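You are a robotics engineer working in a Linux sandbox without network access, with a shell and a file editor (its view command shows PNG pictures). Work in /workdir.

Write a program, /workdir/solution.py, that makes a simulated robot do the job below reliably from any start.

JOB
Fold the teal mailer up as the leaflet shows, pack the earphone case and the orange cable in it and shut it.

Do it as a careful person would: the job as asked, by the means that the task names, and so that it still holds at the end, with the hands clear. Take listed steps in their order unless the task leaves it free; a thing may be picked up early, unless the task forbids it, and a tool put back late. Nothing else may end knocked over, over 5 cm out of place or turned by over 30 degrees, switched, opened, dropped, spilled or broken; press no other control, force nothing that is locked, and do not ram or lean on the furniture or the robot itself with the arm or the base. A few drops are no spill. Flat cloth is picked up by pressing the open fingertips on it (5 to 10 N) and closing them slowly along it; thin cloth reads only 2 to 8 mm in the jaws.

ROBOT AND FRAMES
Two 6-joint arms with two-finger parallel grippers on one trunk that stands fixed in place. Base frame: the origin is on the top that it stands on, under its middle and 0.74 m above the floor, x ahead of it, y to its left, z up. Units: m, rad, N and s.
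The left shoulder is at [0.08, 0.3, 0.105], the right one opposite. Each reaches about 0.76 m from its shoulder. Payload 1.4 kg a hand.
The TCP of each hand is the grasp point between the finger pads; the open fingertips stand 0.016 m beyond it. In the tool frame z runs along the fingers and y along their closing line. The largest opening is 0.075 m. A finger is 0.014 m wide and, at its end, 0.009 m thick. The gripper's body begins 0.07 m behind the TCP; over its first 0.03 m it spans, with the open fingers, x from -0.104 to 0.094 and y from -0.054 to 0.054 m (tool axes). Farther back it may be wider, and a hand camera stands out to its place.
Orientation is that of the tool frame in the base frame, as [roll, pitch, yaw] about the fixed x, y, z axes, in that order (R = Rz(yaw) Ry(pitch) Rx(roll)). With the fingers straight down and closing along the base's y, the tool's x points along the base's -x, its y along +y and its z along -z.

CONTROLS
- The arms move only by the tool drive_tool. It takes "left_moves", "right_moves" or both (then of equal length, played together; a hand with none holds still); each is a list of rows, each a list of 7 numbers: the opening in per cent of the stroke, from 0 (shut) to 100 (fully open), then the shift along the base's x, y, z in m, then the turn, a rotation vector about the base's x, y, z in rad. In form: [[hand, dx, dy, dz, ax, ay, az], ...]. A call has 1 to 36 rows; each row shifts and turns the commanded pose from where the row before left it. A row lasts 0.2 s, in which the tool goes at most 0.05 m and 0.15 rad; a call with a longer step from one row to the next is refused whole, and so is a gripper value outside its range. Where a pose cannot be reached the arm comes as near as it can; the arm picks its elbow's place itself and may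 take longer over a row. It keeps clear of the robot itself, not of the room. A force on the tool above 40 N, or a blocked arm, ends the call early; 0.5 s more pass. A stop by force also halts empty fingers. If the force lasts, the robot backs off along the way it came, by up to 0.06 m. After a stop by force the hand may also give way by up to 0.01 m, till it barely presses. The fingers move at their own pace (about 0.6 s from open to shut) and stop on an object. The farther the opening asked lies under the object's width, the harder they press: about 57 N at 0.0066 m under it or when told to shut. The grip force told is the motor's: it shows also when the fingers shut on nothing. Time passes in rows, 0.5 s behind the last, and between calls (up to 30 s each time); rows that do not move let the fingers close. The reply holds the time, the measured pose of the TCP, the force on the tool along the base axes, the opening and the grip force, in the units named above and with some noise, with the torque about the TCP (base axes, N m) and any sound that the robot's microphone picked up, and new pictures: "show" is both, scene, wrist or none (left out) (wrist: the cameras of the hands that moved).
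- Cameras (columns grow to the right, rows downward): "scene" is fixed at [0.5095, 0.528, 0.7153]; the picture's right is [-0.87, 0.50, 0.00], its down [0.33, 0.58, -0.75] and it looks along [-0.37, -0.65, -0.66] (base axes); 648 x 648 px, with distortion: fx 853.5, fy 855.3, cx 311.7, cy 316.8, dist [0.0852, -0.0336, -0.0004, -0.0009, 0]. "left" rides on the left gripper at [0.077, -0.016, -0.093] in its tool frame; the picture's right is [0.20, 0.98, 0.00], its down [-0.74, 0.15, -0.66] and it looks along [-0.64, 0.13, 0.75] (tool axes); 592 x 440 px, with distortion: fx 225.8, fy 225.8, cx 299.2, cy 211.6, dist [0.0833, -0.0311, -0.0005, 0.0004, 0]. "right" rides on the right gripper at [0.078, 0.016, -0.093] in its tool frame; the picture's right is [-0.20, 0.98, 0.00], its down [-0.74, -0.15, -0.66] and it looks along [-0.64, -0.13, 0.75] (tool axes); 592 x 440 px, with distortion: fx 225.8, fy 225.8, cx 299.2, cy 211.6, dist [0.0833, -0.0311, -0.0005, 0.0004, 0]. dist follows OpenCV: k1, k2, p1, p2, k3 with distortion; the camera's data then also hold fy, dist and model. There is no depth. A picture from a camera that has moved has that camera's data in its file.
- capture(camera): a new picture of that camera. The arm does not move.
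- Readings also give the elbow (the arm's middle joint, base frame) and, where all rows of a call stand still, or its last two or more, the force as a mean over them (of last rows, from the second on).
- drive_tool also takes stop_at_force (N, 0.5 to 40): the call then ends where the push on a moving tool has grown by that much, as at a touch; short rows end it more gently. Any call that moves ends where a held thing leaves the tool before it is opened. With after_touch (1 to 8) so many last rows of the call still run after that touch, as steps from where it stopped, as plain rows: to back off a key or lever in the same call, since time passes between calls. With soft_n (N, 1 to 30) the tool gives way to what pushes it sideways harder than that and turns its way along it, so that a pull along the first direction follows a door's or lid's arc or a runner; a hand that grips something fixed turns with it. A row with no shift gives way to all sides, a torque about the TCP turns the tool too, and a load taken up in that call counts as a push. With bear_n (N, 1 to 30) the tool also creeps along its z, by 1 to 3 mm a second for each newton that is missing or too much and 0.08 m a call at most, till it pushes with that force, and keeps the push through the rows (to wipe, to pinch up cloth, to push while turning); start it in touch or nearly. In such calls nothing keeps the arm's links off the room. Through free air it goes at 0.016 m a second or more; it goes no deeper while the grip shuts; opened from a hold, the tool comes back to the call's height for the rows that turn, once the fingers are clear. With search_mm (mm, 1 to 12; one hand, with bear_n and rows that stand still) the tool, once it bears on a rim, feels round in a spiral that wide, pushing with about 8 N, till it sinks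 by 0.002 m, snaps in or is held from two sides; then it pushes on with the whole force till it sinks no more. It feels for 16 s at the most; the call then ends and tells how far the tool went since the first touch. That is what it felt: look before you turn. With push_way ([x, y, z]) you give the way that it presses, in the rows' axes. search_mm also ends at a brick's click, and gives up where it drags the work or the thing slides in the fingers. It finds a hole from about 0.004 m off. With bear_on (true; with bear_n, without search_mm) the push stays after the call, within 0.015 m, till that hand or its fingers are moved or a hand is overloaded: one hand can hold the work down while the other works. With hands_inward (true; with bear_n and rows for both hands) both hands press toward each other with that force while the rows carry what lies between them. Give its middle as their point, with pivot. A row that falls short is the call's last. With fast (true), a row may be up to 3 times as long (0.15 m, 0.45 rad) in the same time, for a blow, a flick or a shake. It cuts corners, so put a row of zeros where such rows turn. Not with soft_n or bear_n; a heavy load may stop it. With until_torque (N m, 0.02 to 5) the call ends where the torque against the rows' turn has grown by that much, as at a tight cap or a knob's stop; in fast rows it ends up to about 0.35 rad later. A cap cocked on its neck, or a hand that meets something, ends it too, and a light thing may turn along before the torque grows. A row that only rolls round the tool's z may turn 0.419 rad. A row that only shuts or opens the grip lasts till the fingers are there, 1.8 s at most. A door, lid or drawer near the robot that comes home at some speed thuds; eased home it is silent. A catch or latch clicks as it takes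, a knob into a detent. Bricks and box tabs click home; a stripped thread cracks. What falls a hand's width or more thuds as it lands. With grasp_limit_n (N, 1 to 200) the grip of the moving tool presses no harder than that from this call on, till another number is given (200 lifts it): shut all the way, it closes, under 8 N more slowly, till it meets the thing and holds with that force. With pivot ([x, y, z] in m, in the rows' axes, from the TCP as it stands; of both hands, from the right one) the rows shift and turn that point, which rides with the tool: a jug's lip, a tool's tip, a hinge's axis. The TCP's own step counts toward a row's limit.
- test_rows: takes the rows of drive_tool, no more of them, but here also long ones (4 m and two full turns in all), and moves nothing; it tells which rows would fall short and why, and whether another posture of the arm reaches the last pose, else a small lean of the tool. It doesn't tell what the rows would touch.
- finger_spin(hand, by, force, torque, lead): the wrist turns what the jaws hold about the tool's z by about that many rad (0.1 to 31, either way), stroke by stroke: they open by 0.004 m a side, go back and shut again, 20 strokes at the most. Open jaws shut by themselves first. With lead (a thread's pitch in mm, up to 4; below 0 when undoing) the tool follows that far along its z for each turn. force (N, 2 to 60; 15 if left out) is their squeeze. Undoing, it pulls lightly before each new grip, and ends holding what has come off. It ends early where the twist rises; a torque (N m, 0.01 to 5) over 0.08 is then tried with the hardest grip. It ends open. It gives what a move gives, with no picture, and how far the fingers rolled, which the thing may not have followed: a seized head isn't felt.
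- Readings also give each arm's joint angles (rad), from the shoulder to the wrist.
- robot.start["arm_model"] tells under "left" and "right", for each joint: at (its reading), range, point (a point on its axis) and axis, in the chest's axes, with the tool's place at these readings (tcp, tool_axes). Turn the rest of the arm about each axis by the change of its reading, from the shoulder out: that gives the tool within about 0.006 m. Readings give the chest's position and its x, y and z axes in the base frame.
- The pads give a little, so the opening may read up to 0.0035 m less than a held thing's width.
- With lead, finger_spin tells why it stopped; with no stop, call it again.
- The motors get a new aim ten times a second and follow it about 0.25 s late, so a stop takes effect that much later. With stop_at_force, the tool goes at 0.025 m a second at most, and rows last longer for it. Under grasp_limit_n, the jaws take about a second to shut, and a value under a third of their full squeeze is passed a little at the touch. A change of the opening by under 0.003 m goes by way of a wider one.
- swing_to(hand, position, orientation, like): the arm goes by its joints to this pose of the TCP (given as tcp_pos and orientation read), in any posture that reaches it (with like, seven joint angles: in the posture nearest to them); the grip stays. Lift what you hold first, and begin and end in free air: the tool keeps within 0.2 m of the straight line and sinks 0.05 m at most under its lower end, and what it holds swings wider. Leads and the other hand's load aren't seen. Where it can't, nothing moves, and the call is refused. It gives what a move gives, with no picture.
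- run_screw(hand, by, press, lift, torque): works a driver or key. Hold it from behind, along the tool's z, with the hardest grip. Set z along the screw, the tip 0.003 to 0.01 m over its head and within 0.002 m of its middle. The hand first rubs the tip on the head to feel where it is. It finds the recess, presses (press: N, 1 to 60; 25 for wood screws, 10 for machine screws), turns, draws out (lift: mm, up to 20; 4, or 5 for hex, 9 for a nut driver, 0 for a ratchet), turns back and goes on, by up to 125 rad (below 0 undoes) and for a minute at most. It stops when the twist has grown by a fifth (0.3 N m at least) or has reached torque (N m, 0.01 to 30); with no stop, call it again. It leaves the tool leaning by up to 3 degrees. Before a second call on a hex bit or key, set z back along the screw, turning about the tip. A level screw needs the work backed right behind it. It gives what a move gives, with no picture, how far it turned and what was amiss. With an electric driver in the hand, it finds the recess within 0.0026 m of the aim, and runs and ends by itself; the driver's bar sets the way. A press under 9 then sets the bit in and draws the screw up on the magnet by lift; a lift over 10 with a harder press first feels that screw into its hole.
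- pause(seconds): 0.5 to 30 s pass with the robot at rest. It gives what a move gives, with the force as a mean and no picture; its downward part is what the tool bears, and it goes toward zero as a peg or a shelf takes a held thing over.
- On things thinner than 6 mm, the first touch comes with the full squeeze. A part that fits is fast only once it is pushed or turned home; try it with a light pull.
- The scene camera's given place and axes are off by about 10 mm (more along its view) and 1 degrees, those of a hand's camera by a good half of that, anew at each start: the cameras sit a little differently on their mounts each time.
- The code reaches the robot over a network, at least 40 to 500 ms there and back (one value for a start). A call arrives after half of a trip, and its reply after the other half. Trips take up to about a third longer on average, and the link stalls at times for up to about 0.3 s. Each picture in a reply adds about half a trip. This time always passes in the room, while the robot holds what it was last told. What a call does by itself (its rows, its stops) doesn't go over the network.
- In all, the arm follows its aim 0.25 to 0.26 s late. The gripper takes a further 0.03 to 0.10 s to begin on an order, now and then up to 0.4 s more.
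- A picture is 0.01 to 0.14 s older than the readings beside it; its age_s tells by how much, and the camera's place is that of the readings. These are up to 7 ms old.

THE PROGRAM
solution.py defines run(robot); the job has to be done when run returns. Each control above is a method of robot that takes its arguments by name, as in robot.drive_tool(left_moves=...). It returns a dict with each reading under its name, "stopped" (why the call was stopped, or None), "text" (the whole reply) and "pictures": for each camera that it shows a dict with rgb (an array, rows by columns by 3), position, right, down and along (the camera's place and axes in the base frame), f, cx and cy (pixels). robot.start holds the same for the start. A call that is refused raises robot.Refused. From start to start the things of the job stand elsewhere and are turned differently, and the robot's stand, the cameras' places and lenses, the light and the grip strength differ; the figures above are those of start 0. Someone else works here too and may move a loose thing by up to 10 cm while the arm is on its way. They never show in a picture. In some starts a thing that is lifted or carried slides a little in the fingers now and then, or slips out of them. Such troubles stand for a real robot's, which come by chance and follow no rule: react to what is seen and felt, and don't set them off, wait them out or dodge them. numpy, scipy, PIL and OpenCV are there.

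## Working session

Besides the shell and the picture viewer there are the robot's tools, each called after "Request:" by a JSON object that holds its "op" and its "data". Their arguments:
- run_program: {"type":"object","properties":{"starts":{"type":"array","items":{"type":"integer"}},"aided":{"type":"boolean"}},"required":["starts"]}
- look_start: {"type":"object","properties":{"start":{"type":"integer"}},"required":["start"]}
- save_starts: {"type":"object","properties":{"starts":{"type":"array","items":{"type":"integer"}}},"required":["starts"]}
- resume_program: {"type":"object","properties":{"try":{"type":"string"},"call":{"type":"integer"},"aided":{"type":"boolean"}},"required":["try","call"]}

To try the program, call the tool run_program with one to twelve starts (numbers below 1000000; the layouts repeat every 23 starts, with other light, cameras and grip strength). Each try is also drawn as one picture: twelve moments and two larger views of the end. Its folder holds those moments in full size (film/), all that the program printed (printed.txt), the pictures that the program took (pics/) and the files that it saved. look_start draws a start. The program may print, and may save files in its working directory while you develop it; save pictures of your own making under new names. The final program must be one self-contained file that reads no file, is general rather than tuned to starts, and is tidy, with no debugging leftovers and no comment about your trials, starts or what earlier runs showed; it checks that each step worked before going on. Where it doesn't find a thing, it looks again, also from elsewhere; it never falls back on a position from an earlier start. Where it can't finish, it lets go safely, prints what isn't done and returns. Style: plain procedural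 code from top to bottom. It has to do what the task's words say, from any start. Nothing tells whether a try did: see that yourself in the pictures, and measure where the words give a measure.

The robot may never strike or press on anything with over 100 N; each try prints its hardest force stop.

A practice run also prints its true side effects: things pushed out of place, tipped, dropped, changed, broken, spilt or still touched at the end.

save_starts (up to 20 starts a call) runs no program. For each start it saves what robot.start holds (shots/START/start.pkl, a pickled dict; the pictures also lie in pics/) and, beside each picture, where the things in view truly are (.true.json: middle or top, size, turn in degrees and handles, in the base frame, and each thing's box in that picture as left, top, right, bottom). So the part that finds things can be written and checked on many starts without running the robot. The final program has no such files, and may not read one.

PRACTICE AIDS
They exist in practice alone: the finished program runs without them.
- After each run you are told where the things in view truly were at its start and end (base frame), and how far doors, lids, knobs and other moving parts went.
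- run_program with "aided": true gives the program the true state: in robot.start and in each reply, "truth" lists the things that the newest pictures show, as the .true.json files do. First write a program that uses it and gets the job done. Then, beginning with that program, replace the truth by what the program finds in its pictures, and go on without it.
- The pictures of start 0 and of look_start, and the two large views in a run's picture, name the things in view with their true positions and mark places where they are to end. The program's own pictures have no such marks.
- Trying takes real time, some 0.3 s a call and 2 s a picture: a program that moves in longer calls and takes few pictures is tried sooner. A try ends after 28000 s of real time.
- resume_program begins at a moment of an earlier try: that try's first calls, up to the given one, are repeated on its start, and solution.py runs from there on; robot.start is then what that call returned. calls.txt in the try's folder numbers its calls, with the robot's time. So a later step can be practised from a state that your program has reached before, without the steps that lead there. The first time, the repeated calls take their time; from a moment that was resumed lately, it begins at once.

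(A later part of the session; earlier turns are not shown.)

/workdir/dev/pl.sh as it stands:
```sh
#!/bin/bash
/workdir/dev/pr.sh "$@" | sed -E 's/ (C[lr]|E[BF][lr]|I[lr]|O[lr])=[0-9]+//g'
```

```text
truly, parts that move: teal mailer right front ear turns from 90 (shut) to 0 (open) degrees: -0 at the start, -27.9 to 164.5 on the way, 89.7 at the end; teal mailer front wall turns from 90 (shut) to 0 (open) degrees: 0 at the start, -1.3 to 146.7 on the way, 83.6 at the end; teal mailer left lid wing turns from 90 (shut) to 0 (open) degrees: 0 at the start, -6.1 to 172 on the way, 103.2 at the end; teal mailer left inner wall turns from 90 (shut) to 0 (open) degrees: 0 at the start, 0 to 110.3 on the way, 93.8 at the end; teal mailer left back ear turns from 90 (shut) to 0 (open) degrees: 0 at the start, -71.4 to 172 on the way, 89.5 at the end; teal mailer left front ear turns from 90 (shut) to 0 (open) degrees: -0 at the start, -27.9 to 170.2 on the way, 89.7 at the end; teal mailer right outer wall turns from 90 (shut) to 0 (open) degrees: -0 at the start, -0.1 to 90.7 on the way, 89.5 at the end; teal mailer right wall top turns from 90 (shut) to 0 (open) degrees: 0 at the start, 0 to 98.6 on the way, 86.5 at the end

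start 95: the program ran to its end; ended at 815 s after 480 calls; force stops 0; side effects: none; picture: runs/100_start95/film.png
truly, at the start (base frame, m): teal mailer middle [0.227, -0.077, 0.002], turned 86.0 degrees; earphone case middle [0.152, 0.198, 0.01], turned 94.0 degrees; teal mailer inside top [0.223, -0.077, 0.003], turned 86.0 degrees; orange cable middle [0.21, -0.423, 0.009], turned -168.0 degrees; yellow cloth middle [0.181, -0.615, 0.006]; teal mailer left inner wall middle [0.213, -0.271, 0.002], turned to 0.0 degrees (shut 90.0, open 0.0); teal mailer right front ear middle [0.322, 0.031, 0.002], turned to -0.0 degrees (shut 90.0, open 0.0); blue towel middle [-0.093, -0.617, 0.01]; teal mailer left wall top middle [0.215, -0.237, 0.002], turned to 0.0 degrees (shut 90.0, open 0.0); teal mailer right outer wall middle [0.236, 0.047, 0.002], turned to -0.0 degrees (shut 90.0, open 0.0); teal mailer left outer wall middle [0.218, -0.202, 0.002], turned to -0.0 degrees (shut 90.0, open 0.0); teal mailer left back ear middle [0.132, -0.186, 0.002], turned to 0.0 degrees (shut 90.0, open 0.0); teal mailer left front ear middle [0.305, -0.198, 0.002], turned to -0.0 degrees (shut 90.0, open 0.0); teal mailer left lid wing middle [0.045, -0.169, 0.002], turned to 0.0 degrees (shut 90.0, open 0.0); teal mailer front wall middle [0.314, -0.084, 0.002], turned to 0.0 degrees (shut 90.0, open 0.0)
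truly, at the end (base frame, m): teal mailer right wall top middle [0.295, 0.109, 0.065], turned to 86.6 degrees (shut 90.0, open 0.0); teal mailer right outer wall middle [0.294, 0.112, 0.033], turned to 89.5 degrees (shut 90.0, open 0.0); teal mailer right inner wall middle [0.296, 0.105, 0.034], turned to 92.7 degrees (shut 90.0, open 0.0); teal mailer right front ear middle [0.33, 0.114, 0.034], turned to 89.7 degrees (shut 90.0, open 0.0); teal mailer right lid wing middle [0.292, 0.095, 0.04], turned to 102.9 degrees (shut 90.0, open 0.0); teal mailer left wall top middle [0.323, -0.07, 0.065], turned to 84.0 degrees (shut 90.0, open 0.0); teal mailer left outer wall middle [0.323, -0.073, 0.033], turned to 89.6 degrees (shut 90.0, open 0.0); teal mailer left inner wall middle [0.322, -0.066, 0.034], turned to 95.3 degrees (shut 90.0, open 0.0); teal mailer left front ear middle [0.357, -0.064, 0.034], turned to 89.6 degrees (shut 90.0, open 0.0); teal mailer lid middle [0.305, 0.019, 0.062], turned to 94.7 degrees (shut 90.0, open 0.0); teal mailer back wall middle [0.252, 0.01, 0.033], turned to 87.7 degrees (shut 90.0, open 0.0); teal mailer tuck flap middle [0.36, 0.028, 0.032], turned to 84.3 degrees (shut 90.0, open 0.0); teal mailer front wall middle [0.368, 0.029, 0.033], turned to 83.6 degrees (shut 90.0, open 0.0); yellow cloth middle [0.181, -0.615, 0.006]
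truly, parts that move: teal mailer left inner wall turns from 90 (shut) to 0 (open) degrees: 0 at the start, 0 to 111 on the way, 95.3 at the end; teal mailer right front ear turns from 90 (shut) to 0 (open) degrees: -0 at the start, -44.7 to 163.8 on the way, 89.7 at the end; teal mailer left wall top turns from 90 (shut) to 0 (open) degrees: 0 at the start, 0 to 90.7 on the way, 84 at the end; teal mailer right outer wall turns from 90 (shut) to 0 (open) degrees: -0 at the start, -0.1 to 90.9 on the way, 89.5 at the end; teal mailer left outer wall turns from 90 (shut) to 0 (open) degrees: -0 at the start, -0 to 91.3 on the way, 89.6 at the end; teal mailer left back ear turns from 90 (shut) to 0 (open) degrees: 0 at the start, -71 to 170.9 on the way, 89.5 at the end; teal mailer left front ear turns from 90 (shut) to 0 (open) degrees: -0 at the start, -37.8 to 170.6 on the way, 89.6 at the end; teal mailer left lid wing turns from 90 (shut) to 0 (open) degrees: 0 at the start, -2.3 to 172 on the way, 103.2 at the end

start 96: the program ran to its end; ended at 815 s after 497 calls; force stops 0; side effects: none; picture: runs/100_start96/film.png
truly, at the start (base frame, m): teal mailer middle [0.212, -0.09, 0.002], turned 70.0 degrees; earphone case middle [0.141, 0.194, 0.01], turned 129.0 degrees; teal mailer inside top [0.209, -0.089, 0.003], turned 70.0 degrees; orange cable middle [0.242, -0.416, 0.009], turned -162.0 degrees; yellow cloth middle [0.181, -0.615, 0.006]; teal mailer right inner wall middle [0.279, 0.092, 0.002], turned to 0.0 degrees (shut 90.0, open 0.0); teal mailer right wall top middle [0.267, 0.06, 0.002], turned to 0.0 degrees (shut 90.0, open 0.0); teal mailer right outer wall middle [0.255, 0.027, 0.002], turned to -0.0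 degrees (shut 90.0, open 0.0); teal mailer right front ear middle [0.333, -0.012, 0.002], turned to -0.0 degrees (shut 90.0, open 0.0); teal mailer right back ear middle [0.171, 0.047, 0.002], turned to 0.0 degrees (shut 90.0, open 0.0); teal mailer left inner wall middle [0.145, -0.273, 0.002], turned to 0.0 degrees (shut 90.0, open 0.0); teal mailer right lid wing middle [0.085, 0.069, 0.002], turned to 0.0 degrees (shut 90.0, open 0.0); teal mailer left wall top middle [0.157, -0.24, 0.002], turned to 0.0 degrees (shut 90.0, open 0.0); teal mailer left front ear middle [0.254, -0.228, 0.002], turned to -0.0 degrees (shut 90.0, open 0.0); teal mailer left outer wall middle [0.169, -0.208, 0.002], turned to -0.0 degrees (shut 90.0, open 0.0); teal mailer front wall middle [0.295, -0.121, 0.002], turned to 0.0 degrees (shut 90.0, open 0.0)
truly, at the end (base frame, m): teal mailer middle [0.295, 0.017, 0.002], turned 99.0 degrees; teal mailer right wall top middle [0.28, 0.106, 0.065], turned to 87.3 degrees (shut 90.0, open 0.0); teal mailer right outer wall middle [0.279, 0.109, 0.033], turned to 89.5 degrees (shut 90.0, open 0.0); teal mailer right back ear middle [0.247, 0.1, 0.034], turned to 89.5 degrees (shut 90.0, open 0.0); teal mailer right front ear middle [0.314, 0.112, 0.034], turned to 89.5 degrees (shut 90.0, open 0.0); teal mailer right inner wall middle [0.281, 0.102, 0.034], turned to 92.0 degrees (shut 90.0, open 0.0); teal mailer left wall top middle [0.31, -0.072, 0.065], turned to 85.5 degrees (shut 90.0, open 0.0); teal mailer left outer wall middle [0.31, -0.075, 0.033], turned to 89.5 degrees (shut 90.0, open 0.0); teal mailer left inner wall middle [0.309, -0.068, 0.034], turned to 93.8 degrees (shut 90.0, open 0.0); teal mailer left lid wing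 middle [0.3, -0.06, 0.039], turned to 103.2 degrees (shut 90.0, open 0.0); teal mailer left front ear middle [0.344, -0.066, 0.034], turned to 89.5 degrees (shut 90.0, open 0.0); teal mailer lid middle [0.288, 0.016, 0.062], turned to 97.0 degrees (shut 90.0, open 0.0); teal mailer tuck flap middle [0.345, 0.025, 0.032], turned to 81.8 degrees (shut 90.0, open 0.0); teal mailer back wall middle [0.237, 0.007, 0.033], turned to 85.4 degrees (shut 90.0, open 0.0); teal mailer front wall middle [0.354, 0.027, 0.033], turned to 83.7 degrees (shut 90.0, open 0.0); yellow cloth middle [0.181, -0.615, 0.006]
truly, parts that move: teal mailer right inner wall turns from 90 (shut) to 0 (open) degrees: 0 at the start, 0 to 111.4 on the way, 92 at the end; teal mailer right wall top turns from 90 (shut) to 0 (open) degrees: 0 at the start, 0 to 97.1 on the way, 87.3 at the end; teal mailer right outer wall turns from 90 (shut) to 0 (open) degrees: -0 at the start, -0.1 to 91 on the way, 89.5 at the end; teal mailer right front ear turns from 90 (shut) to 0 (open) degrees: -0 at the start, -44 to 160.6 on the way, 89.5 at the end; teal mailer right back ear turns from 90 (shut) to 0 (open) degrees: 0 at the start, -70.8 to 172 on the way, 89.5 at the end; teal mailer left inner wall turns from 90 (shut) to 0 (open) degrees: 0 at the start, 0 to 111 on the way, 93.8 at the end; teal mailer right lid wing turns from 90 (shut) to 0 (open) degrees: 0 at the start, -0.4 to 172 on the way, 103.1 at the end; teal mailer left wall top turns from 90 (shut) to 0 (open) degrees: 0 at the start, 0 to 90.9 on the way, 85.5 at the end

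start 97: the program ran to its end; ended at 770 s after 478 calls; force stops 0; side effects: none; picture: runs/100_start97/film.png
truly, at the start (base frame, m): teal mailer middle [0.24, -0.095, 0.002], turned 106.0 degrees; earphone case middle [0.168, 0.185, 0.01], turned 120.0 degrees; teal mailer inside top [0.236, -0.096, 0.003], turned 106.0 degrees; orange cable middle [0.144, -0.433, 0.009], turned 154.0 degrees; yellow cloth middle [0.181, -0.615, 0.006]; blue towel middle [-0.093, -0.617, 0.01]; teal mailer right front ear middle [0.292, 0.04, 0.002], turned to -0.0 degrees (shut 90.0, open 0.0); teal mailer right inner wall middle [0.187, 0.092, 0.002], turned to 0.0 degrees (shut 90.0, open 0.0); teal mailer right wall top middle [0.196, 0.059, 0.002], turned to 0.0 degrees (shut 90.0, open 0.0); teal mailer right outer wall middle [0.206, 0.025, 0.002], turned to -0.0 degrees (shut 90.0, open 0.0); teal mailer front wall middle [0.324, -0.071, 0.002], turned to 0.0 degrees (shut 90.0, open 0.0); teal mailer left lid wing middle [0.101, -0.244, 0.002], turned to 0.0 degrees (shut 90.0, open 0.0); teal mailer right back ear middle [0.125, -0.008, 0.002], turned to 0.0 degrees (shut 90.0, open 0.0); teal mailer left inner wall middle [0.294, -0.281, 0.002], turned to 0.0 degrees (shut 90.0, open 0.0); teal mailer left back ear middle [0.188, -0.229, 0.002], turned to 0.0 degrees (shut 90.0, open 0.0)
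truly, at the end (base frame, m): teal mailer right wall top middle [0.318, 0.099, 0.065], turned to 84.7 degrees (shut 90.0, open 0.0); teal mailer right outer wall middle [0.318, 0.102, 0.033], turned to 89.6 degrees (shut 90.0, open 0.0); teal mailer left wall top middle [0.316, -0.081, 0.065], turned to 84.0 degrees (shut 90.0, open 0.0); teal mailer right inner wall middle [0.318, 0.095, 0.034], turned to 94.6 degrees (shut 90.0, open 0.0); teal mailer right front ear middle [0.353, 0.099, 0.034], turned to 89.8 degrees (shut 90.0, open 0.0); teal mailer left outer wall middle [0.316, -0.085, 0.033], turned to 89.6 degrees (shut 90.0, open 0.0); teal mailer left inner wall middle [0.316, -0.078, 0.034], turned to 95.3 degrees (shut 90.0, open 0.0); teal mailer left front ear middle [0.351, -0.081, 0.034], turned to 89.8 degrees (shut 90.0, open 0.0); teal mailer left lid wing middle [0.311, -0.068, 0.04], turned to 103.2 degrees (shut 90.0, open 0.0); teal mailer lid middle [0.313, 0.009, 0.062], turned to 94.8 degrees (shut 90.0, open 0.0); teal mailer back wall middle [0.259, 0.009, 0.033], turned to 87.6 degrees (shut 90.0, open 0.0); teal mailer tuck flap middle [0.369, 0.008, 0.032], turned to 84.2 degrees (shut 90.0, open 0.0); teal mailer front wall middle [0.377, 0.008, 0.033], turned to 83.4 degrees (shut 90.0, open 0.0); yellow cloth middle [0.181, -0.615, 0.006]
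truly, parts that move: teal mailer right front ear turns from 90 (shut) to 0 (open) degrees: -0 at the start, -42.8 to 160 on the way, 89.8 at the end; teal mailer right inner wall turns from 90 (shut) to 0 (open) degrees: 0 at the start, 0 to 110.1 on the way, 94.6 at the end; teal mailer right wall top turns from 90 (shut) to 0 (open) degrees: 0 at the start, 0 to 96.7 on the way, 84.7 at the end; teal mailer right outer wall turns from 90 (shut) to 0 (open) degrees: -0 at the start, -0.1 to 90.9 on the way, 89.6 at the end; teal mailer front wall turns from 90 (shut) to 0 (open) degrees: 0 at the start, -1.6 to 150.5 on the way, 83.4 at the end; teal mailer left lid wing turns from 90 (shut) to 0 (open) degrees: 0 at the start, -2.7 to 172 on the way, 103.2 at the end; teal mailer right back ear turns from 90 (shut) to 0 (open) degrees: 0 at the start, -59.3 to 171.9 on the way, 89.5 at the end; teal mailer left inner wall turns from 90 (shut) to 0 (open) degrees: 0 at the start, 0 to 110.4 on the way, 95.3 at the end

start 98: the program ran to its end; ended at 728 s after 482 calls; force stops 0; side effects: none; picture: runs/100_start98/film.png
truly, at the start (base frame, m): teal mailer middle [0.208, -0.114, 0.002], turned 101.0 degrees; earphone case middle [0.165, 0.182, 0.01], turned 92.0 degrees; teal mailer inside top [0.204, -0.114, 0.003], turned 101.0 degrees; orange cable middle [0.152, -0.439, 0.009], turned 156.0 degrees; teal mailer left front ear middle [0.314, -0.21, 0.002], turned to -0.0 degrees (shut 90.0, open 0.0); teal mailer left inner wall middle [0.244, -0.304, 0.002], turned to 0.0 degrees (shut 90.0, open 0.0); teal mailer left wall top middle [0.238, -0.271, 0.002], turned to 0.0 degrees (shut 90.0, open 0.0); teal mailer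 left outer wall middle [0.231, -0.236, 0.002], turned to -0.0 degrees (shut 90.0, open 0.0); teal mailer front wall middle [0.294, -0.097, 0.002], turned to 0.0 degrees (shut 90.0, open 0.0); teal mailer left back ear middle [0.144, -0.243, 0.002], turned to 0.0 degrees (shut 90.0, open 0.0); teal mailer right front ear middle [0.272, 0.015, 0.002], turned to -0.0 degrees (shut 90.0, open 0.0); teal mailer back wall middle [0.121, -0.13, 0.002], turned to -0.0 degrees (shut 90.0, open 0.0); teal mailer left lid wing middle [0.056, -0.25, 0.002], turned to 0.0 degrees (shut 90.0, open 0.0); teal mailer right outer wall middle [0.185, 0.009, 0.002], turned to -0.0 degrees (shut 90.0, open 0.0); yellow cloth middle [0.181, -0.615, 0.006]; teal mailer lid middle [0.036, -0.146, 0.002], turned to -0.0 degrees (shut 90.0, open 0.0)
truly, at the end (base frame, m): teal mailer right wall top middle [0.306, 0.109, 0.065], turned to 85.6 degrees (shut 90.0, open 0.0); teal mailer right outer wall middle [0.306, 0.113, 0.033], turned to 89.6 degrees (shut 90.0, open 0.0); teal mailer right inner wall middle [0.306, 0.105, 0.034], turned to 93.7 degrees (shut 90.0, open 0.0); teal mailer right front ear middle [0.341, 0.111, 0.034], turned to 89.9 degrees (shut 90.0, open 0.0); teal mailer right lid wing middle [0.304, 0.096, 0.04], turned to 102.9 degrees (shut 90.0, open 0.0); teal mailer left wall top middle [0.315, -0.071, 0.065], turned to 83.0 degrees (shut 90.0, open 0.0); teal mailer left outer wall middle [0.316, -0.074, 0.033], turned to 89.6 degrees (shut 90.0, open 0.0); teal mailer left inner wall middle [0.315, -0.067, 0.034], turned to 96.3 degrees (shut 90.0, open 0.0); teal mailer left front ear middle [0.35, -0.069, 0.034], turned to 89.8 degrees (shut 90.0, open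 0.0); teal mailer lid middle [0.309, 0.019, 0.062], turned to 92.5 degrees (shut 90.0, open 0.0); teal mailer back wall middle [0.254, 0.016, 0.033], turned to 89.9 degrees (shut 90.0, open 0.0); teal mailer tuck flap middle [0.364, 0.022, 0.032], turned to 86.8 degrees (shut 90.0, open 0.0); teal mailer front wall middle [0.371, 0.022, 0.033], turned to 83.5 degrees (shut 90.0, open 0.0); yellow cloth middle [0.181, -0.615, 0.006]
truly, parts that move: teal mailer left front ear turns from 90 (shut) to 0 (open) degrees: -0 at the start, -38.1 to 164.2 on the way, 89.8 at the end; teal mailer left inner wall turns from 90 (shut) to 0 (open) degrees: 0 at the start, 0 to 111 on the way, 96.3 at the end; teal mailer left wall top turns from 90 (shut) to 0 (open) degrees: 0 at the start, 0 to 90.6 on the way, 83 at the end; teal mailer left outer wall turns from 90 (shut) to 0 (open) degrees: -0 at the start, -0 to 91.1 on the way, 89.6 at the end; teal mailer front wall turns from 90 (shut) to 0 (open) degrees: 0 at the start, -1.8 to 150.9 on the way, 83.5 at the end; teal mailer left back ear turns from 90 (shut) to 0 (open) degrees: 0 at the start, -62.7 to 169.9 on the way, 89.5 at the end; teal mailer right front ear turns from 90 (shut) to 0 (open) degrees: -0 at the start, -44.3 to 160.2 on the way, 89.9 at the end; teal mailer back wall turns from 90 (shut) to 0 (open) degrees: -0 at the start, -0.9 to 157.9 on the way, 89.9 at the end

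start 99: the program ran to its end; ended at 782 s after 482 calls; force stops 0; side effects: none; picture: runs/100_start99/film.png
truly, at the start (base frame, m): teal mailer middle [0.171, -0.112, 0.002], turned 116.0 degrees; earphone case middle [0.153, 0.225, 0.01], turned 95.0 degrees; teal mailer inside top [0.168, -0.114, 0.003], turned 116.0 degrees; orange cable middle [0.188, -0.385, 0.009], turned 154.0 degrees; yellow cloth middle [0.181, -0.565, 0.006]; blue towel middle [-0.093, -0.567, 0.01]; teal mailer right front ear middle [0.198, 0.029, 0.002], turned to -0.0 degrees (shut 90.0, open 0.0); teal mailer left inner wall middle [0.257, -0.287, 0.002], turned to 0.0 degrees (shut 90.0, open 0.0); teal mailer left lid wing middle [0.061, -0.284, 0.002], turned to 0.0 degrees (shut 90.0, open 0.0); teal mailer left wall top middle [0.242, -0.256, 0.002], turned to 0.0 degrees (shut 90.0, open 0.0); teal mailer left back ear middle [0.144, -0.254, 0.002], turned to 0.0 degrees (shut 90.0, open 0.0); teal mailer right inner wall middle [0.086, 0.062, 0.002], turned to 0.0 degrees (shut 90.0, open 0.0); teal mailer right wall top middle [0.101, 0.031, 0.002], turned to 0.0 degrees (shut 90.0, open 0.0); teal mailer front wall middle [0.25, -0.074, 0.002], turned to 0.0 degrees (shut 90.0, open 0.0); teal mailer left outer wall middle [0.226, -0.225, 0.002], turned to -0.0 degrees (shut 90.0, open 0.0); teal mailer right outer wall middle [0.116, 0.0, 0.002], turned to -0.0 degrees (shut 90.0, open 0.0)
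truly, at the end (base frame, m): teal mailer middle [0.308, 0.011, 0.002], turned 90.0 degrees; teal mailer right wall top middle [0.308, 0.101, 0.065], turned to 81.1 degrees (shut 90.0, open 0.0); teal mailer right outer wall middle [0.308, 0.104, 0.033], turned to 89.6 degrees (shut 90.0, open 0.0); teal mailer right inner wall middle [0.308, 0.097, 0.035], turned to 98.1 degrees (shut 90.0, open 0.0); teal mailer left wall top middle [0.308, -0.08, 0.065], turned to 83.4 degrees (shut 90.0, open 0.0); teal mailer right front ear middle [0.343, 0.101, 0.034], turned to 89.5 degrees (shut 90.0, open 0.0); teal mailer left outer wall middle [0.308, -0.083, 0.033], turned to 89.6 degrees (shut 90.0, open 0.0); teal mailer left inner wall middle [0.308, -0.076, 0.034], turned to 95.9 degrees (shut 90.0, open 0.0); teal mailer left front ear middle [0.343, -0.079, 0.034], turned to 89.6 degrees (shut 90.0, open 0.0); teal mailer lid middle [0.302, 0.01, 0.062], turned to 96.6 degrees (shut 90.0, open 0.0); teal mailer back wall middle [0.249, 0.01, 0.033], turned to 85.8 degrees (shut 90.0, open 0.0); teal mailer tuck flap middle [0.359, 0.011, 0.032], turned to 82.3 degrees (shut 90.0, open 0.0); teal mailer front wall middle [0.368, 0.011, 0.033], turned to 83.3 degrees (shut 90.0, open 0.0); yellow cloth middle [0.181, -0.565, 0.006]
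truly, parts that move: teal mailer right front ear turns from 90 (shut) to 0 (open) degrees: -0 at the start, -43.3 to 165.6 on the way, 89.5 at the end; teal mailer left inner wall turns from 90 (shut) to 0 (open) degrees: 0 at the start, 0 to 111.1 on the way, 95.9 at the end; teal mailer left lid wing turns from 90 (shut) to 0 (open) degrees: 0 at the start, -3.9 to 172 on the way, 103.2 at the end; teal mailer left wall top turns from 90 (shut) to 0 (open) degrees: 0 at the start, 0 to 88.8 on the way, 83.4 at the end; teal mailer left back ear turns from 90 (shut) to 0 (open) degrees: 0 at the start, -69.1 to 172 on the way, 89.5 at the end; teal mailer right inner wall turns from 90 (shut) to 0 (open) degrees: 0 at the start, 0 to 110 on the way, 98.1 at the end; teal mailer right wall top turns from 90 (shut) to 0 (open) degrees: 0 at the start, 0 to 90.4 on the way, 81.1 at the end; teal mailer front wall turns from 90 (shut) to 0 (open) degrees: 0 at the start, -1.6 to 150.6 on the way, 83.3 at the end

start 100: the program ran to its end; ended at 921 s after 557 calls; force stops 0; side effects: none; picture: runs/100_start100/film.png
truly, at the start (base frame, m): teal mailer middle [0.185, -0.133, 0.002], turned 81.0 degrees; earphone case middle [0.196, 0.221, 0.01], turned 85.0 degrees; teal mailer inside top [0.181, -0.132, 0.003], turned 81.0 degrees; orange cable middle [0.142, -0.425, 0.009], turned -155.0 degrees; yellow cloth middle [0.181, -0.615, 0.006]; blue towel middle [-0.093, -0.617, 0.01]; teal mailer left inner wall middle [0.155, -0.325, 0.002], turned to 0.0 degrees (shut 90.0, open 0.0); teal mailer left wall top middle [0.16, -0.291, 0.002], turned to 0.0 degrees (shut 90.0, open 0.0); teal mailer right inner wall middle [0.216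, 0.059, 0.002], turned to 0.0 degrees (shut 90.0, open 0.0); teal mailer right wall top middle [0.211, 0.025, 0.002], turned to 0.0 degrees (shut 90.0, open 0.0); teal mailer left outer wall middle [0.166, -0.256, 0.002], turned to -0.0 degrees (shut 90.0, open 0.0); teal mailer left back ear middle [0.082, -0.233, 0.002], turned to 0.0 degrees (shut 90.0, open 0.0); teal mailer right front ear middle [0.289, -0.033, 0.002], turned to -0.0 degrees (shut 90.0, open 0.0); teal mailer right outer wall middle [0.205, -0.01, 0.002], turned to -0.0 degrees (shut 90.0, open 0.0); teal mailer left front ear middle [0.253, -0.26, 0.002], turned to -0.0 degrees (shut 90.0, open 0.0); teal mailer left lid wing middle [-0.004, -0.209, 0.002], turned to 0.0 degrees (shut 90.0, open 0.0)
truly, at the end (base frame, m): teal mailer middle [0.295, 0.008, 0.002], turned 92.0 degrees; teal mailer right wall top middle [0.291, 0.098, 0.065], turned to 85.7 degrees (shut 90.0, open 0.0); teal mailer right outer wall middle [0.291, 0.101, 0.033], turned to 89.5 degrees (shut 90.0, open 0.0); teal mailer left wall top middle [0.298, -0.082, 0.065], turned to 83.8 degrees (shut 90.0, open 0.0); teal mailer right inner wall middle [0.291, 0.094, 0.034], turned to 93.6 degrees (shut 90.0, open 0.0); teal mailer right front ear middle [0.326, 0.099, 0.034], turned to 89.7 degrees (shut 90.0, open 0.0); teal mailer right lid wing middle [0.286, 0.084, 0.039], turned to 103.0 degrees (shut 90.0, open 0.0); teal mailer left outer wall middle [0.299, -0.086, 0.033], turned to 89.6 degrees (shut 90.0, open 0.0); teal mailer left inner wall middle [0.298, -0.079, 0.034], turned to 95.6 degrees (shut 90.0, open 0.0); teal mailer left front ear middle [0.333, -0.081, 0.034], turned to 89.6 degrees (shut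 90.0, open 0.0); teal mailer lid middle [0.29, 0.008, 0.062], turned to 95.3 degrees (shut 90.0, open 0.0); teal mailer back wall middle [0.237, 0.005, 0.033], turned to 87.0 degrees (shut 90.0, open 0.0); teal mailer tuck flap middle [0.347, 0.01, 0.032], turned to 83.6 degrees (shut 90.0, open 0.0); teal mailer front wall middle [0.355, 0.01, 0.033], turned to 83.5 degrees (shut 90.0, open 0.0); yellow cloth middle [0.181, -0.615, 0.006]
truly, parts that move: teal mailer left inner wall turns from 90 (shut) to 0 (open) degrees: 0 at the start, 0 to 110.7 on the way, 95.6 at the end; teal mailer left wall top turns from 90 (shut) to 0 (open) degrees: 0 at the start, 0 to 95.2 on the way, 83.8 at the end; teal mailer right inner wall turns from 90 (shut) to 0 (open) degrees: 0 at the start, 0 to 109.6 on the way, 93.6 at the end; teal mailer right wall top turns from 90 (shut) to 0 (open) degrees: 0 at the start, 0 to 98 on the way, 85.7 at the end; teal mailer left outer wall turns from 90 (shut) to 0 (open) degrees: -0 at the start, -0 to 90.7 on the way, 89.6 at the end; teal mailer left back ear turns from 90 (shut) to 0 (open) degrees: 0 at the start, -70.7 to 170 on the way, 89.5 at the end; teal mailer right front ear turns from 90 (shut) to 0 (open) degrees: -0 at the start, -42.6 to 160.3 on the way, 89.7 at the end; teal mailer right outer wall turns from 90 (shut) to 0 (open) degrees: -0 at the start, -0.1 to 90.7 on the way, 89.5 at the end

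start 101: the program ran to its end; ended at 810 s after 485 calls; force stops 0; side effects: none; picture: runs/100_start101/film.png
truly, at the start (base frame, m): teal mailer middle [0.25, -0.163, 0.002], turned 95.0 degrees; earphone case middle [0.128, 0.187, 0.01], turned 129.0 degrees; teal mailer inside top [0.246, -0.163, 0.003], turned 95.0 degrees; orange cable middle [0.155, -0.442, 0.009], turned 168.0 degrees; teal mailer left front ear middle [0.347, -0.27, 0.002], turned to -0.0 degrees (shut 90.0, open 0.0); teal mailer left wall top middle [0.264, -0.322, 0.002], turned to 0.0 degrees (shut 90.0, open 0.0); teal mailer left outer wall middle [0.261, -0.288, 0.002], turned to -0.0 degrees (shut 90.0, open 0.0); teal mailer left inner wall middle [0.268, -0.356, 0.002], turned to 0.0 degrees (shut 90.0, open 0.0); teal mailer front wall middle [0.337, -0.155, 0.002], turned to 0.0 degrees (shut 90.0, open 0.0); teal mailer left back ear middle [0.174, -0.286, 0.002], turned to 0.0 degrees (shut 90.0, open 0.0); teal mailer right front ear middle [0.325, -0.041, 0.002], turned to -0.0 degrees (shut 90.0, open 0.0); teal mailer back wall middle [0.162, -0.171, 0.002], turned to -0.0 degrees (shut 90.0, open 0.0); teal mailer right outer wall middle [0.238, -0.039, 0.002], turned to -0.0 degrees (shut 90.0, open 0.0); teal mailer right inner wall middle [0.232, 0.03, 0.002], turned to 0.0 degrees (shut 90.0, open 0.0); teal mailer left lid wing middle [0.085, -0.284, 0.002], turned to 0.0 degrees (shut 90.0, open 0.0); teal mailer right wall top middle [0.235, -0.004, 0.002], turned to 0.0 degrees (shut 90.0, open 0.0)
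truly, at the end (base frame, m): teal mailer right wall top middle [0.316, 0.1, 0.065], turned to 86.1 degrees (shut 90.0, open 0.0); teal mailer left wall top middle [0.322, -0.08, 0.065], turned to 84.0 degrees (shut 90.0, open 0.0); teal mailer right outer wall middle [0.316, 0.103, 0.033], turned to 89.5 degrees (shut 90.0, open 0.0); teal mailer right inner wall middle [0.316, 0.096, 0.034], turned to 93.2 degrees (shut 90.0, open 0.0); teal mailer right lid wing middle [0.31, 0.086, 0.039], turned to 103.0 degrees (shut 90.0, open 0.0); teal mailer left outer wall middle [0.323, -0.084, 0.033], turned to 89.6 degrees (shut 90.0, open 0.0); teal mailer right front ear middle [0.351, 0.101, 0.034], turned to 89.6 degrees (shut 90.0, open 0.0); teal mailer left inner wall middle [0.322, -0.077, 0.034], turned to 95.3 degrees (shut 90.0, open 0.0); teal mailer left front ear middle [0.357, -0.079, 0.034], turned to 89.6 degrees (shut 90.0, open 0.0); teal mailer lid middle [0.314, 0.01, 0.062], turned to 95.8 degrees (shut 90.0, open 0.0); teal mailer back wall middle [0.261, 0.008, 0.033], turned to 86.6 degrees (shut 90.0, open 0.0); teal mailer tuck flap middle [0.37, 0.012, 0.032], turned to 83.1 degrees (shut 90.0, open 0.0); teal mailer front wall middle [0.379, 0.012, 0.033], turned to 83.6 degrees (shut 90.0, open 0.0); yellow cloth middle [0.181, -0.615, 0.006]
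truly, parts that move: teal mailer left front ear turns from 90 (shut) to 0 (open) degrees: -0 at the start, -36.1 to 170 on the way, 89.6 at the end; teal mailer left wall top turns from 90 (shut) to 0 (open) degrees: 0 at the start, 0 to 90.6 on the way, 84 at the end; teal mailer left outer wall turns from 90 (shut) to 0 (open) degrees: -0 at the start, -0 to 91.3 on the way, 89.6 at the end; teal mailer left inner wall turns from 90 (shut) to 0 (open) degrees: 0 at the start, 0 to 111.3 on the way, 95.3 at the end; teal mailer front wall turns from 90 (shut) to 0 (open) degrees: 0 at the start, -1.6 to 150.3 on the way, 83.6 at the end; teal mailer left back ear turns from 90 (shut) to 0 (open) degrees: 0 at the start, -69.6 to 172 on the way, 89.5 at the end; teal mailer right front ear turns from 90 (shut) to 0 (open) degrees: -0 at the start, -42.1 to 161.1 on the way, 89.6 at the end; teal mailer back wall turns from 90 (shut) to 0 (open) degrees: -0 at the start, -0.9 to 159.9 on the way, 86.6 at the end

start 102: the program ran to its end; ended at 852 s after 554 calls; force stops 0; side effects: none; picture: runs/100_start102/film.png
truly, at the start (base frame, m): teal mailer middle [0.232, -0.033, 0.002], turned 95.0 degrees; earphone case middle [0.114, 0.174, 0.01], turned 78.0 degrees; teal mailer inside top [0.228, -0.034, 0.003], turned 95.0 degrees; orange cable middle [0.206, -0.419, 0.009], turned -145.0 degrees; yellow cloth middle [0.181, -0.615, 0.006]; teal mailer right front ear middle [0.308, 0.089, 0.002], turned to -0.0 degrees (shut 90.0, open 0.0); teal mailer right inner wall middle [0.215, 0.16, 0.002], turned to 0.0 degrees (shut 90.0, open 0.0); teal mailer right wall top middle [0.218, 0.126, 0.002], turned to 0.0 degrees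 (shut 90.0, open 0.0); teal mailer right outer wall middle [0.221, 0.091, 0.002], turned to -0.0 degrees (shut 90.0, open 0.0); teal mailer left inner wall middle [0.248, -0.227, 0.002], turned to 0.0 degrees (shut 90.0, open 0.0); blue towel middle [-0.093, -0.617, 0.01]; teal mailer left wall top middle [0.245, -0.193, 0.002], turned to 0.0 degrees (shut 90.0, open 0.0); teal mailer front wall middle [0.319, -0.026, 0.002], turned to 0.0 degrees (shut 90.0, open 0.0); teal mailer right back ear middle [0.135, 0.074, 0.002], turned to 0.0 degrees (shut 90.0, open 0.0); teal mailer left outer wall middle [0.242, -0.158, 0.002], turned to -0.0 degrees (shut 90.0, open 0.0); teal mailer left back ear middle [0.155, -0.155, 0.002], turned to 0.0 degrees (shut 90.0, open 0.0)
truly, at the end (base frame, m): teal mailer left wall top middle [0.273, -0.089, 0.065], turned to 85.6 degrees (shut 90.0, open 0.0); teal mailer right wall top middle [0.27, 0.092, 0.065], turned to 86.8 degrees (shut 90.0, open 0.0); teal mailer left outer wall middle [0.273, -0.092, 0.033], turned to 89.6 degrees (shut 90.0, open 0.0); teal mailer right outer wall middle [0.27, 0.095, 0.033], turned to 89.6 degrees (shut 90.0, open 0.0); teal mailer left inner wall middle [0.273, -0.085, 0.034], turned to 93.7 degrees (shut 90.0, open 0.0); teal mailer left front ear middle [0.307, -0.088, 0.034], turned to 89.6 degrees (shut 90.0, open 0.0); teal mailer right inner wall middle [0.27, 0.088, 0.034], turned to 92.6 degrees (shut 90.0, open 0.0); teal mailer right front ear middle [0.304, 0.092, 0.034], turned to 89.5 degrees (shut 90.0, open 0.0); teal mailer right lid wing middle [0.27, 0.078, 0.04], turned to 102.9 degrees (shut 90.0, open 0.0); teal mailer lid middle [0.271, 0.002, 0.062], turned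 to 91.2 degrees (shut 90.0, open 0.0); teal mailer back wall middle [0.216, 0.001, 0.033], turned to 91.2 degrees (shut 90.0, open 0.0); teal mailer tuck flap middle [0.326, 0.002, 0.032], turned to 88.3 degrees (shut 90.0, open 0.0); teal mailer front wall middle [0.331, 0.002, 0.033], turned to 85.5 degrees (shut 90.0, open 0.0); yellow cloth middle [0.181, -0.615, 0.006]
truly, parts that move: teal mailer right front ear turns from 90 (shut) to 0 (open) degrees: -0 at the start, -47.5 to 157.1 on the way, 89.5 at the end; teal mailer right inner wall turns from 90 (shut) to 0 (open) degrees: 0 at the start, 0 to 109.5 on the way, 92.6 at the end; teal mailer right wall top turns from 90 (shut) to 0 (open) degrees: 0 at the start, 0 to 98.8 on the way, 86.8 at the end; teal mailer right outer wall turns from 90 (shut) to 0 (open) degrees: -0 at the start, -0.1 to 90.7 on the way, 89.6 at the end; teal mailer left inner wall turns from 90 (shut) to 0 (open) degrees: 0 at the start, -3.9 to 108.7 on the way, 93.7 at the end; teal mailer left wall top turns from 90 (shut) to 0 (open) degrees: 0 at the start, -1.8 to 97.6 on the way, 85.6 at the end; teal mailer front wall turns from 90 (shut) to 0 (open) degrees: 0 at the start, -2.1 to 151.7 on the way, 85.5 at the end; teal mailer right back ear turns from 90 (shut) to 0 (open) degrees: 0 at the start, -69.7 to 172 on the way, 89.5 at the end

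start 103: the program ran to its end; ended at 772 s after 492 calls; force stops 0; side effects: none; picture: runs/100_start103/film.png
truly, at the start (base frame, m): teal mailer middle [0.231, -0.186, 0.002], turned 55.0 degrees; earphone case middle [0.147, 0.177, 0.01], turned 77.0 degrees; teal mailer inside top [0.228, -0.184, 0.003], turned 55.0 degrees; orange cable middle [0.149, -0.448, 0.009], turned -159.0 degrees; teal mailer front wall middle [0.303, -0.236, 0.002], turned to 0.0 degrees (shut 90.0, open 0.0); teal mailer right front ear middle [0.368, -0.141, 0.002], turned to -0.0 degrees (shut 90.0, open 0.0); teal mailer left front ear middle [0.237, -0.33, 0.002], turned to -0.0 degrees (shut 90.0, open 0.0); teal mailer right outer wall middle [0.302, -0.083, 0.002], turned to -0.0 degrees (shut 90.0, open 0.0); teal mailer left outer wall middle [0.16, -0.289, 0.002], turned to -0.0 degrees (shut 90.0, open 0.0); teal mailer right wall top middle [0.322, -0.055, 0.002], turned to 0.0 degrees (shut 90.0, open 0.0); teal mailer left wall top middle [0.14, -0.318, 0.002], turned to 0.0 degrees (shut 90.0, open 0.0); teal mailer right inner wall middle [0.342, -0.026, 0.002], turned to 0.0 degrees (shut 90.0, open 0.0); teal mailer left inner wall middle [0.121, -0.346, 0.002], turned to 0.0 degrees (shut 90.0, open 0.0); teal mailer back wall middle [0.159, -0.136, 0.002], turned to -0.0 degrees (shut 90.0, open 0.0); teal mailer right back ear middle [0.225, -0.042, 0.002], turned to 0.0 degrees (shut 90.0, open 0.0); teal mailer left back ear middle [0.094, -0.231, 0.002], turned to 0.0 degrees (shut 90.0, open 0.0)
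truly, at the end (base frame, m): teal mailer right wall top middle [0.327, 0.098, 0.065], turned to 87.8 degrees (shut 90.0, open 0.0); teal mailer right outer wall middle [0.327, 0.102, 0.033], turned to 89.5 degrees (shut 90.0, open 0.0); teal mailer right inner wall middle [0.326, 0.095, 0.034], turned to 91.6 degrees (shut 90.0, open 0.0); teal mailer right lid wing middle [0.321, 0.085, 0.039], turned to 103.1 degrees (shut 90.0, open 0.0); teal mailer left wall top middle [0.314, -0.082, 0.065], turned to 82.3 degrees (shut 90.0, open 0.0); teal mailer right front ear middle [0.361, 0.096, 0.034], turned to 89.6 degrees (shut 90.0, open 0.0); teal mailer left outer wall middle [0.313, -0.085, 0.033], turned to 89.6 degrees (shut 90.0, open 0.0); teal mailer left inner wall middle [0.314, -0.078, 0.034], turned to 97.0 degrees (shut 90.0, open 0.0); teal mailer left front ear middle [0.349, -0.084, 0.034], turned to 89.5 degrees (shut 90.0, open 0.0); teal mailer lid middle [0.316, 0.009, 0.062], turned to 95.2 degrees (shut 90.0, open 0.0); teal mailer back wall middle [0.262, 0.013, 0.033], turned to 87.2 degrees (shut 90.0, open 0.0); teal mailer tuck flap middle [0.372, 0.005, 0.032], turned to 83.8 degrees (shut 90.0, open 0.0); teal mailer front wall middle [0.38, 0.004, 0.033], turned to 83.7 degrees (shut 90.0, open 0.0); yellow cloth middle [0.181, -0.615, 0.006]
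truly, parts that move: teal mailer front wall turns from 90 (shut) to 0 (open) degrees: 0 at the start, -1.6 to 150.4 on the way, 83.7 at the end; teal mailer right front ear turns from 90 (shut) to 0 (open) degrees: -0 at the start, -42.5 to 160.5 on the way, 89.6 at the end; teal mailer left front ear turns from 90 (shut) to 0 (open) degrees: -0 at the start, -36.4 to 164 on the way, 89.5 at the end; teal mailer right outer wall turns from 90 (shut) to 0 (open) degrees: -0 at the start, -0.1 to 90.7 on the way, 89.5 at the end; teal mailer left outer wall turns from 90 (shut) to 0 (open) degrees: -0 at the start, -0 to 91.2 on the way, 89.6 at the end; teal mailer right wall top turns from 90 (shut) to 0 (open) degrees: 0 at the start, 0 to 99 on the way, 87.8 at the end; teal mailer left wall top turns from 90 (shut) to 0 (open) degrees: 0 at the start, 0 to 93.1 on the way, 82.3 at the end; teal mailer right inner wall turns from 90 (shut) to 0 (open) degrees: 0 at the start, 0 to 108.8 on the way, 91.6 at the end
```

```bash
cd /workdir; grep -E "Trouble|Not done|FAILED|STOP|folded, packed" runs/100*/printed.txt | cut -c1-190
```

```text
runs/100_start100/printed.txt:   STOP stopped in row 8 (left hand): the held thing left the tool; the commanded pose is now the measured one
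runs/100_start100/printed.txt:   STOP stopped in row 4 (left hand): the held thing left the tool; the commanded pose is now the measured one
runs/100_start100/printed.txt:Trouble in rolling the left wall: the side wall's tabs have not clicked
runs/100_start100/printed.txt:   STOP stopped in row 1 (left hand): the held thing left the tool; the commanded pose is now the measured one
runs/100_start100/printed.txt:   STOP stopped in row 2 (left hand): the held thing left the tool; the commanded pose is now the measured one
runs/100_start100/printed.txt:The mailer is folded, packed and shut.
runs/100_start101/printed.txt:   STOP stopped in row 1 (left hand): the held thing left the tool; the commanded pose is now the measured one
runs/100_start101/printed.txt:   STOP stopped in row 5 (left hand): the held thing left the tool; the commanded pose is now the measured one
runs/100_start101/printed.txt:   STOP stopped in row 2 (left hand): the held thing left the tool; the commanded pose is now the measured one
runs/100_start101/printed.txt:The mailer is folded, packed and shut.
runs/100_start102/printed.txt:Trouble in rolling the right wall: the fingers have caught on the side flap
runs/100_start102/printed.txt:Trouble in rolling the right wall: the mailer is not seen lying as it should
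runs/100_start102/printed.txt:Trouble in rolling the right wall: the mailer is not seen lying as it should
runs/100_start102/printed.txt:   STOP stopped in row 3 (left hand): the held thing left the tool; the commanded pose is now the measured one
runs/100_start102/printed.txt:   STOP stopped in row 2 (left hand): the held thing left the tool; the commanded pose is now the measured one
runs/100_start102/printed.txt:   STOP stopped in row 1 (left hand): the held thing left the tool; the commanded pose is now the measured one
runs/100_start102/printed.txt:The mailer is folded, packed and shut.
runs/100_start103/printed.txt:   STOP stopped in row 4 (left hand): the held thing left the tool; the commanded pose is now the measured one
runs/100_start103/printed.txt:   STOP stopped in row 3 (left hand): the held thing left the tool; the commanded pose is now the measured one
runs/100_start103/printed.txt:   STOP stopped in row 1 (left hand): the held thing left the tool; the commanded pose is now the measured one
runs/100_start103/printed.txt:The mailer is folded, packed and shut.
runs/100_start92/printed.txt:   STOP stopped in row 3 (left hand): the held thing left the tool; the commanded pose is now the measured one
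runs/100_start92/printed.txt:   STOP stopped in row 4 (left hand): the held thing left the tool; the commanded pose is now the measured one
runs/100_start92/printed.txt:   STOP stopped in row 2 (left hand): the held thing left the tool; the commanded pose is now the measured one
runs/100_start92/printed.txt:The mailer is folded, packed and shut.
runs/100_start93/printed.txt:   STOP stopped in row 2 (left hand): the held thing left the tool; the commanded pose is now the measured one
runs/100_start93/printed.txt:The mailer is folded, packed and shut.
runs/100_start94/printed.txt:Trouble in clearing the way: the earphone case is not in the hand
runs/100_start94/printed.txt:   STOP stopped in row 3 (left hand): the held thing left the tool; the commanded pose is now the measured one
runs/100_start94/printed.txt:   STOP stopped in row 2 (left hand): the held thing left the tool; the commanded pose is now the measured one
runs/100_start94/printed.txt:   STOP stopped in row 1 (left hand): the held thing left the tool; the commanded pose is now the measured one
runs/100_start94/printed.txt:The mailer is folded, packed and shut.
runs/100_start95/printed.txt:   STOP stopped in row 3 (left hand): the held thing left the tool; the commanded pose is now the measured one
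runs/100_start95/printed.txt:   STOP stopped in row 2 (left hand): the held thing left the tool; the commanded pose is now the measured one
runs/100_start95/printed.txt:   STOP stopped in row 1 (left hand): the held thing left the tool; the commanded pose is now the measured one
runs/100_start95/printed.txt:The mailer is folded, packed and shut.
runs/100_start96/printed.txt:Trouble in clearing the way: the earphone case is not in the hand
runs/100_start96/printed.txt:   STOP stopped in row 3 (left hand): the held thing left the tool; the commanded pose is now the measured one
runs/100_start96/printed.txt:   STOP stopped in row 2 (left hand): the held thing left the tool; the commanded pose is now the measured one
runs/100_start96/printed.txt:The mailer is folded, packed and shut.
runs/100_start97/printed.txt:   STOP stopped in row 3 (left hand): the held thing left the tool; the commanded pose is now the measured one
runs/100_start97/printed.txt:   STOP stopped in row 2 (left hand): the held thing left the tool; the commanded pose is now the measured one
runs/100_start97/printed.txt:The mailer is folded, packed and shut.
runs/100_start98/printed.txt:   STOP stopped in row 3 (left hand): the held thing left the tool; the commanded pose is now the measured one
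runs/100_start98/printed.txt:   STOP stopped in row 2 (left hand): the held thing left the tool; the commanded pose is now the measured one
runs/100_start98/printed.txt:   STOP stopped in row 2 (left hand): the held thing left the tool; the commanded pose is now the measured one
runs/100_start98/printed.txt:The mailer is folded, packed and shut.
runs/100_start99/printed.txt:   STOP stopped in row 3 (left hand): the held thing left the tool; the commanded pose is now the measured one
runs/100_start99/printed.txt:   STOP stopped in row 2 (left hand): the held thing left the tool; the commanded pose is now the measured one
runs/100_start99/printed.txt:The mailer is folded, packed and shut.
```

View /workdir/runs/100_start96/film.png

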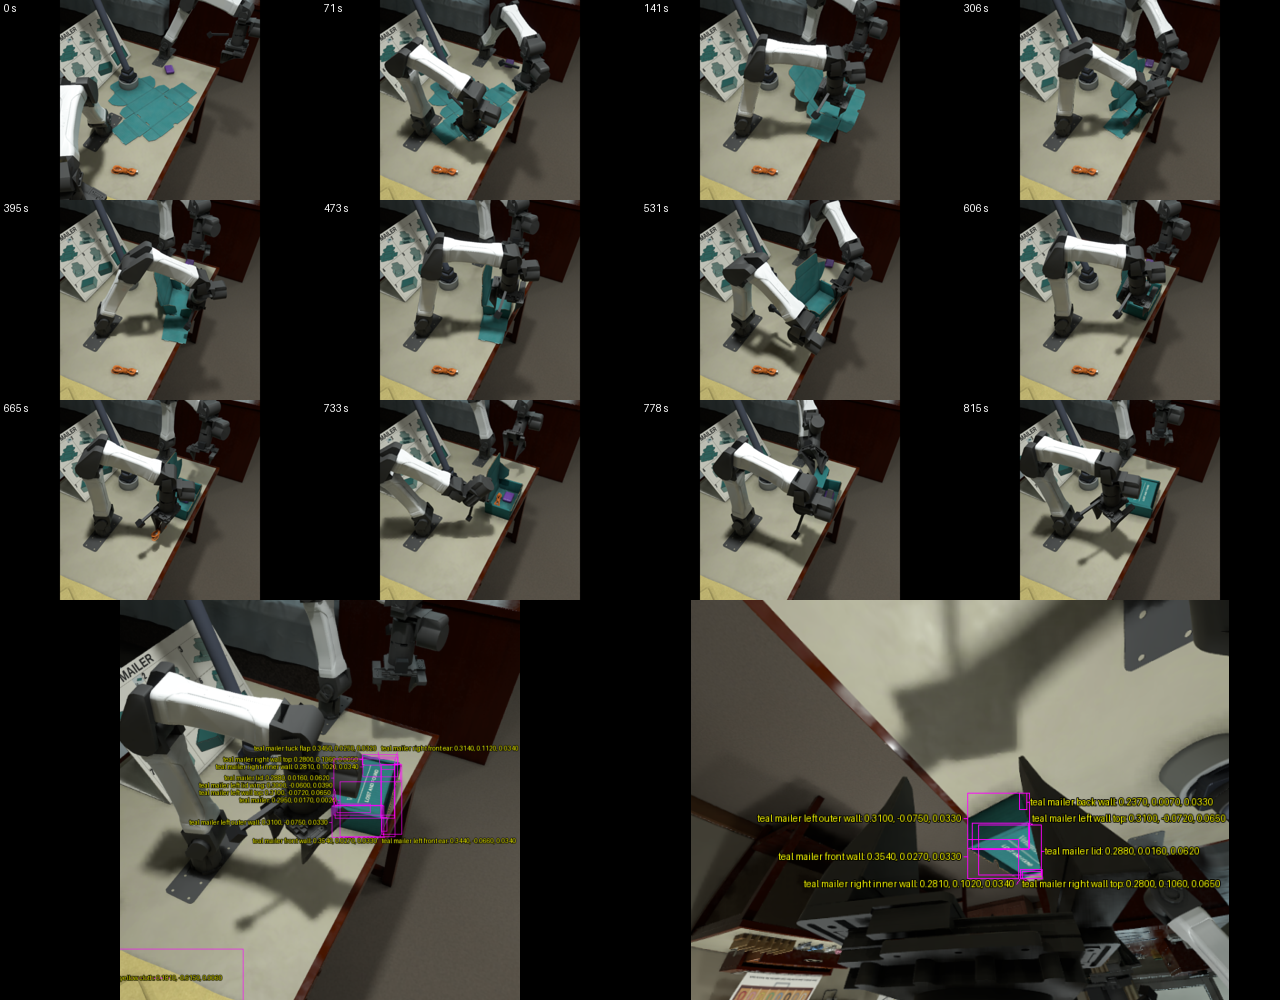

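```bash
cd /workdir; cp -r src /tmp/src_100; cat dev/pr.sh; for r in 94 96; do W=190 dev/pl.sh 100_start$r park edge | grep -v REACH | head -30; done
```

```text
#!/bin/bash
# pr.sh run [from] [to]
d=$(ls -d /workdir/runs/${1}* | sort -V | tail -1); echo $d
grep -v '^ *$' $d/printed.txt | awk "/== ${2}/{p=1} /== ${3:-XX}/{p=0} p" | sed 's/latch_side/la/; s/stopped in row//; s/; the commanded.*//' | cut -c1-${W:-170}
/workdir/runs/100_start94
== park 17 t22
   SPOT earphone case [151.2 230.1 104.    0.9] ('152,227,10', 104)
   SPOT earphone case [151.2 230.1 104.    0.9] ('152,227,10', 104)
[23] pick_up:5 l(137,209,73) e(0,-5,3) w75 | 169,-23,37  
   SPOT earphone case [152.4 231.6 104.    0.9] ('152,227,10', 104)
[26] pick_up:12 l(138,215,5) e(0,1,1) w75 | 169,-23,37  
[27] pick_up:13 l(139,215,4) e(0,0,0) w0 | 169,-23,37  
[28] pick_up:14 l(140,214,69) e(1,-1,-1) w0 | 169,-23,37  
Trouble in clearing the way: the earphone case is not in the hand
[29] withdraw:16 l(142,212,158) e(2,-2,-1) w25 | 169,-23,37  
[30] withdraw:16 r(-10,-129,182) e(0,0,-4) w75 | 169,-23,37  
[31] withdraw:19 l(40,212,160) e(0,1,2) w25 | 169,-23,37  
[32] withdraw:19 r(-9,-210,180) e(1,0,-3) w75 | 169,-23,37  
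[33] withdraw:20 l(259,198,139) e(-1,1,-1) w75 r(-86,-268,139) e(0,0,-1) w75 | 169,-23,37  
   SPOT earphone case [226.5 232.2 109.4   0.9] ('226,226,10', 109)
   SPOT earphone case [226.5 232.2 109.4   0.9] ('226,226,10', 109)
[39] pick_up:5 l(198,173,71) e(0,2,1) w75 | 169,-23,37  
   SPOT earphone case [225.5 229.5 108.4   0.9] ('226,226,10', 109)
[42] pick_up:12 l(196,170,4) e(-1,1,0) w75 | 169,-23,37  
[43] pick_up:13 l(196,172,3) e(0,3,-1) w45 | 169,-23,37  
[44] pick_up:14 l(195,171,66) e(-1,2,-4) w45 | 169,-23,37  
[45] put_down:1 l(240,220,3) e(0,2,0) w45 | 169,-23,37  
[46] put_down:2 l(241,219,68) e(1,0,-2) w75 | 169,-23,37  
   SPOT earphone case [233.7 295.8  99.5   0.9] ('235,292,10', 100)
/workdir/runs/100_start96
== park 17 t17
   SPOT earphone case [154.3 194.2 126.9   0.9] ('153,192,10', 128)
   SPOT earphone case [154.3 194.2 126.9   0.9] ('153,192,10', 128)
[21] pick_up:5 l(-150,237,68) e(2,-1,-2) w75 | 220,-93,-21  
   SPOT earphone case [152.8 195.6 126.9   0.9] ('153,192,10', 128)
[24] pick_up:12 l(-166,245,5) e(1,-2,1) w75 | 220,-93,-21  
[25] pick_up:13 l(-166,247,4) e(0,0,0) w0 | 220,-93,-21  
[26] pick_up:14 l(-155,240,68) e(-1,1,-2) w0 | 220,-93,-21  
Trouble in clearing the way: the earphone case is not in the hand
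[27] withdraw:16 l(-130,223,145) e(1,-2,-7) w25 | 220,-93,-21  
[28] withdraw:16 r(61,-83,186) e(2,1,-3) w75 | 220,-93,-21  
[29] withdraw:19 l(-61,223,146) e(-1,0,0) w25 | 220,-93,-21  
[30] withdraw:19 r(50,-203,189) e(10,7,2) w75 | 220,-93,-21  
[31] withdraw:20 l(-95,372,140) e(3,0,0) w74 r(106,-171,139) e(-1,-1,-1) w75 | 220,-93,-21  
   SPOT earphone case [248.8 221.  119.1   0.9] ('248,217,10', 119)
   SPOT earphone case [248.8 221.  119.1   0.9] ('248,217,10', 119)
[37] pick_up:5 l(-85,304,71) e(-1,1,1) w74 | 220,-93,-21  
   SPOT earphone case [248.5 219.9 119.7   0.9] ('248,217,10', 119)
[40] pick_up:12 l(-85,303,5) e(0,0,1) w74 | 220,-93,-21  
[41] pick_up:13 l(-85,303,4) e(-1,1,0) w45 | 220,-93,-21  
[42] pick_up:14 l(-86,303,66) e(-1,0,-4) w45 | 220,-93,-21  
[43] put_down:1 l(-126,366,4) e(1,-1,1) w45 | 220,-93,-21  
[44] put_down:2 l(-127,367,68) e(0,0,-2) w75 | 220,-93,-21  
   SPOT earphone case [232.7 294.4 100.6   0.9] ('232,291,10', 100)
```

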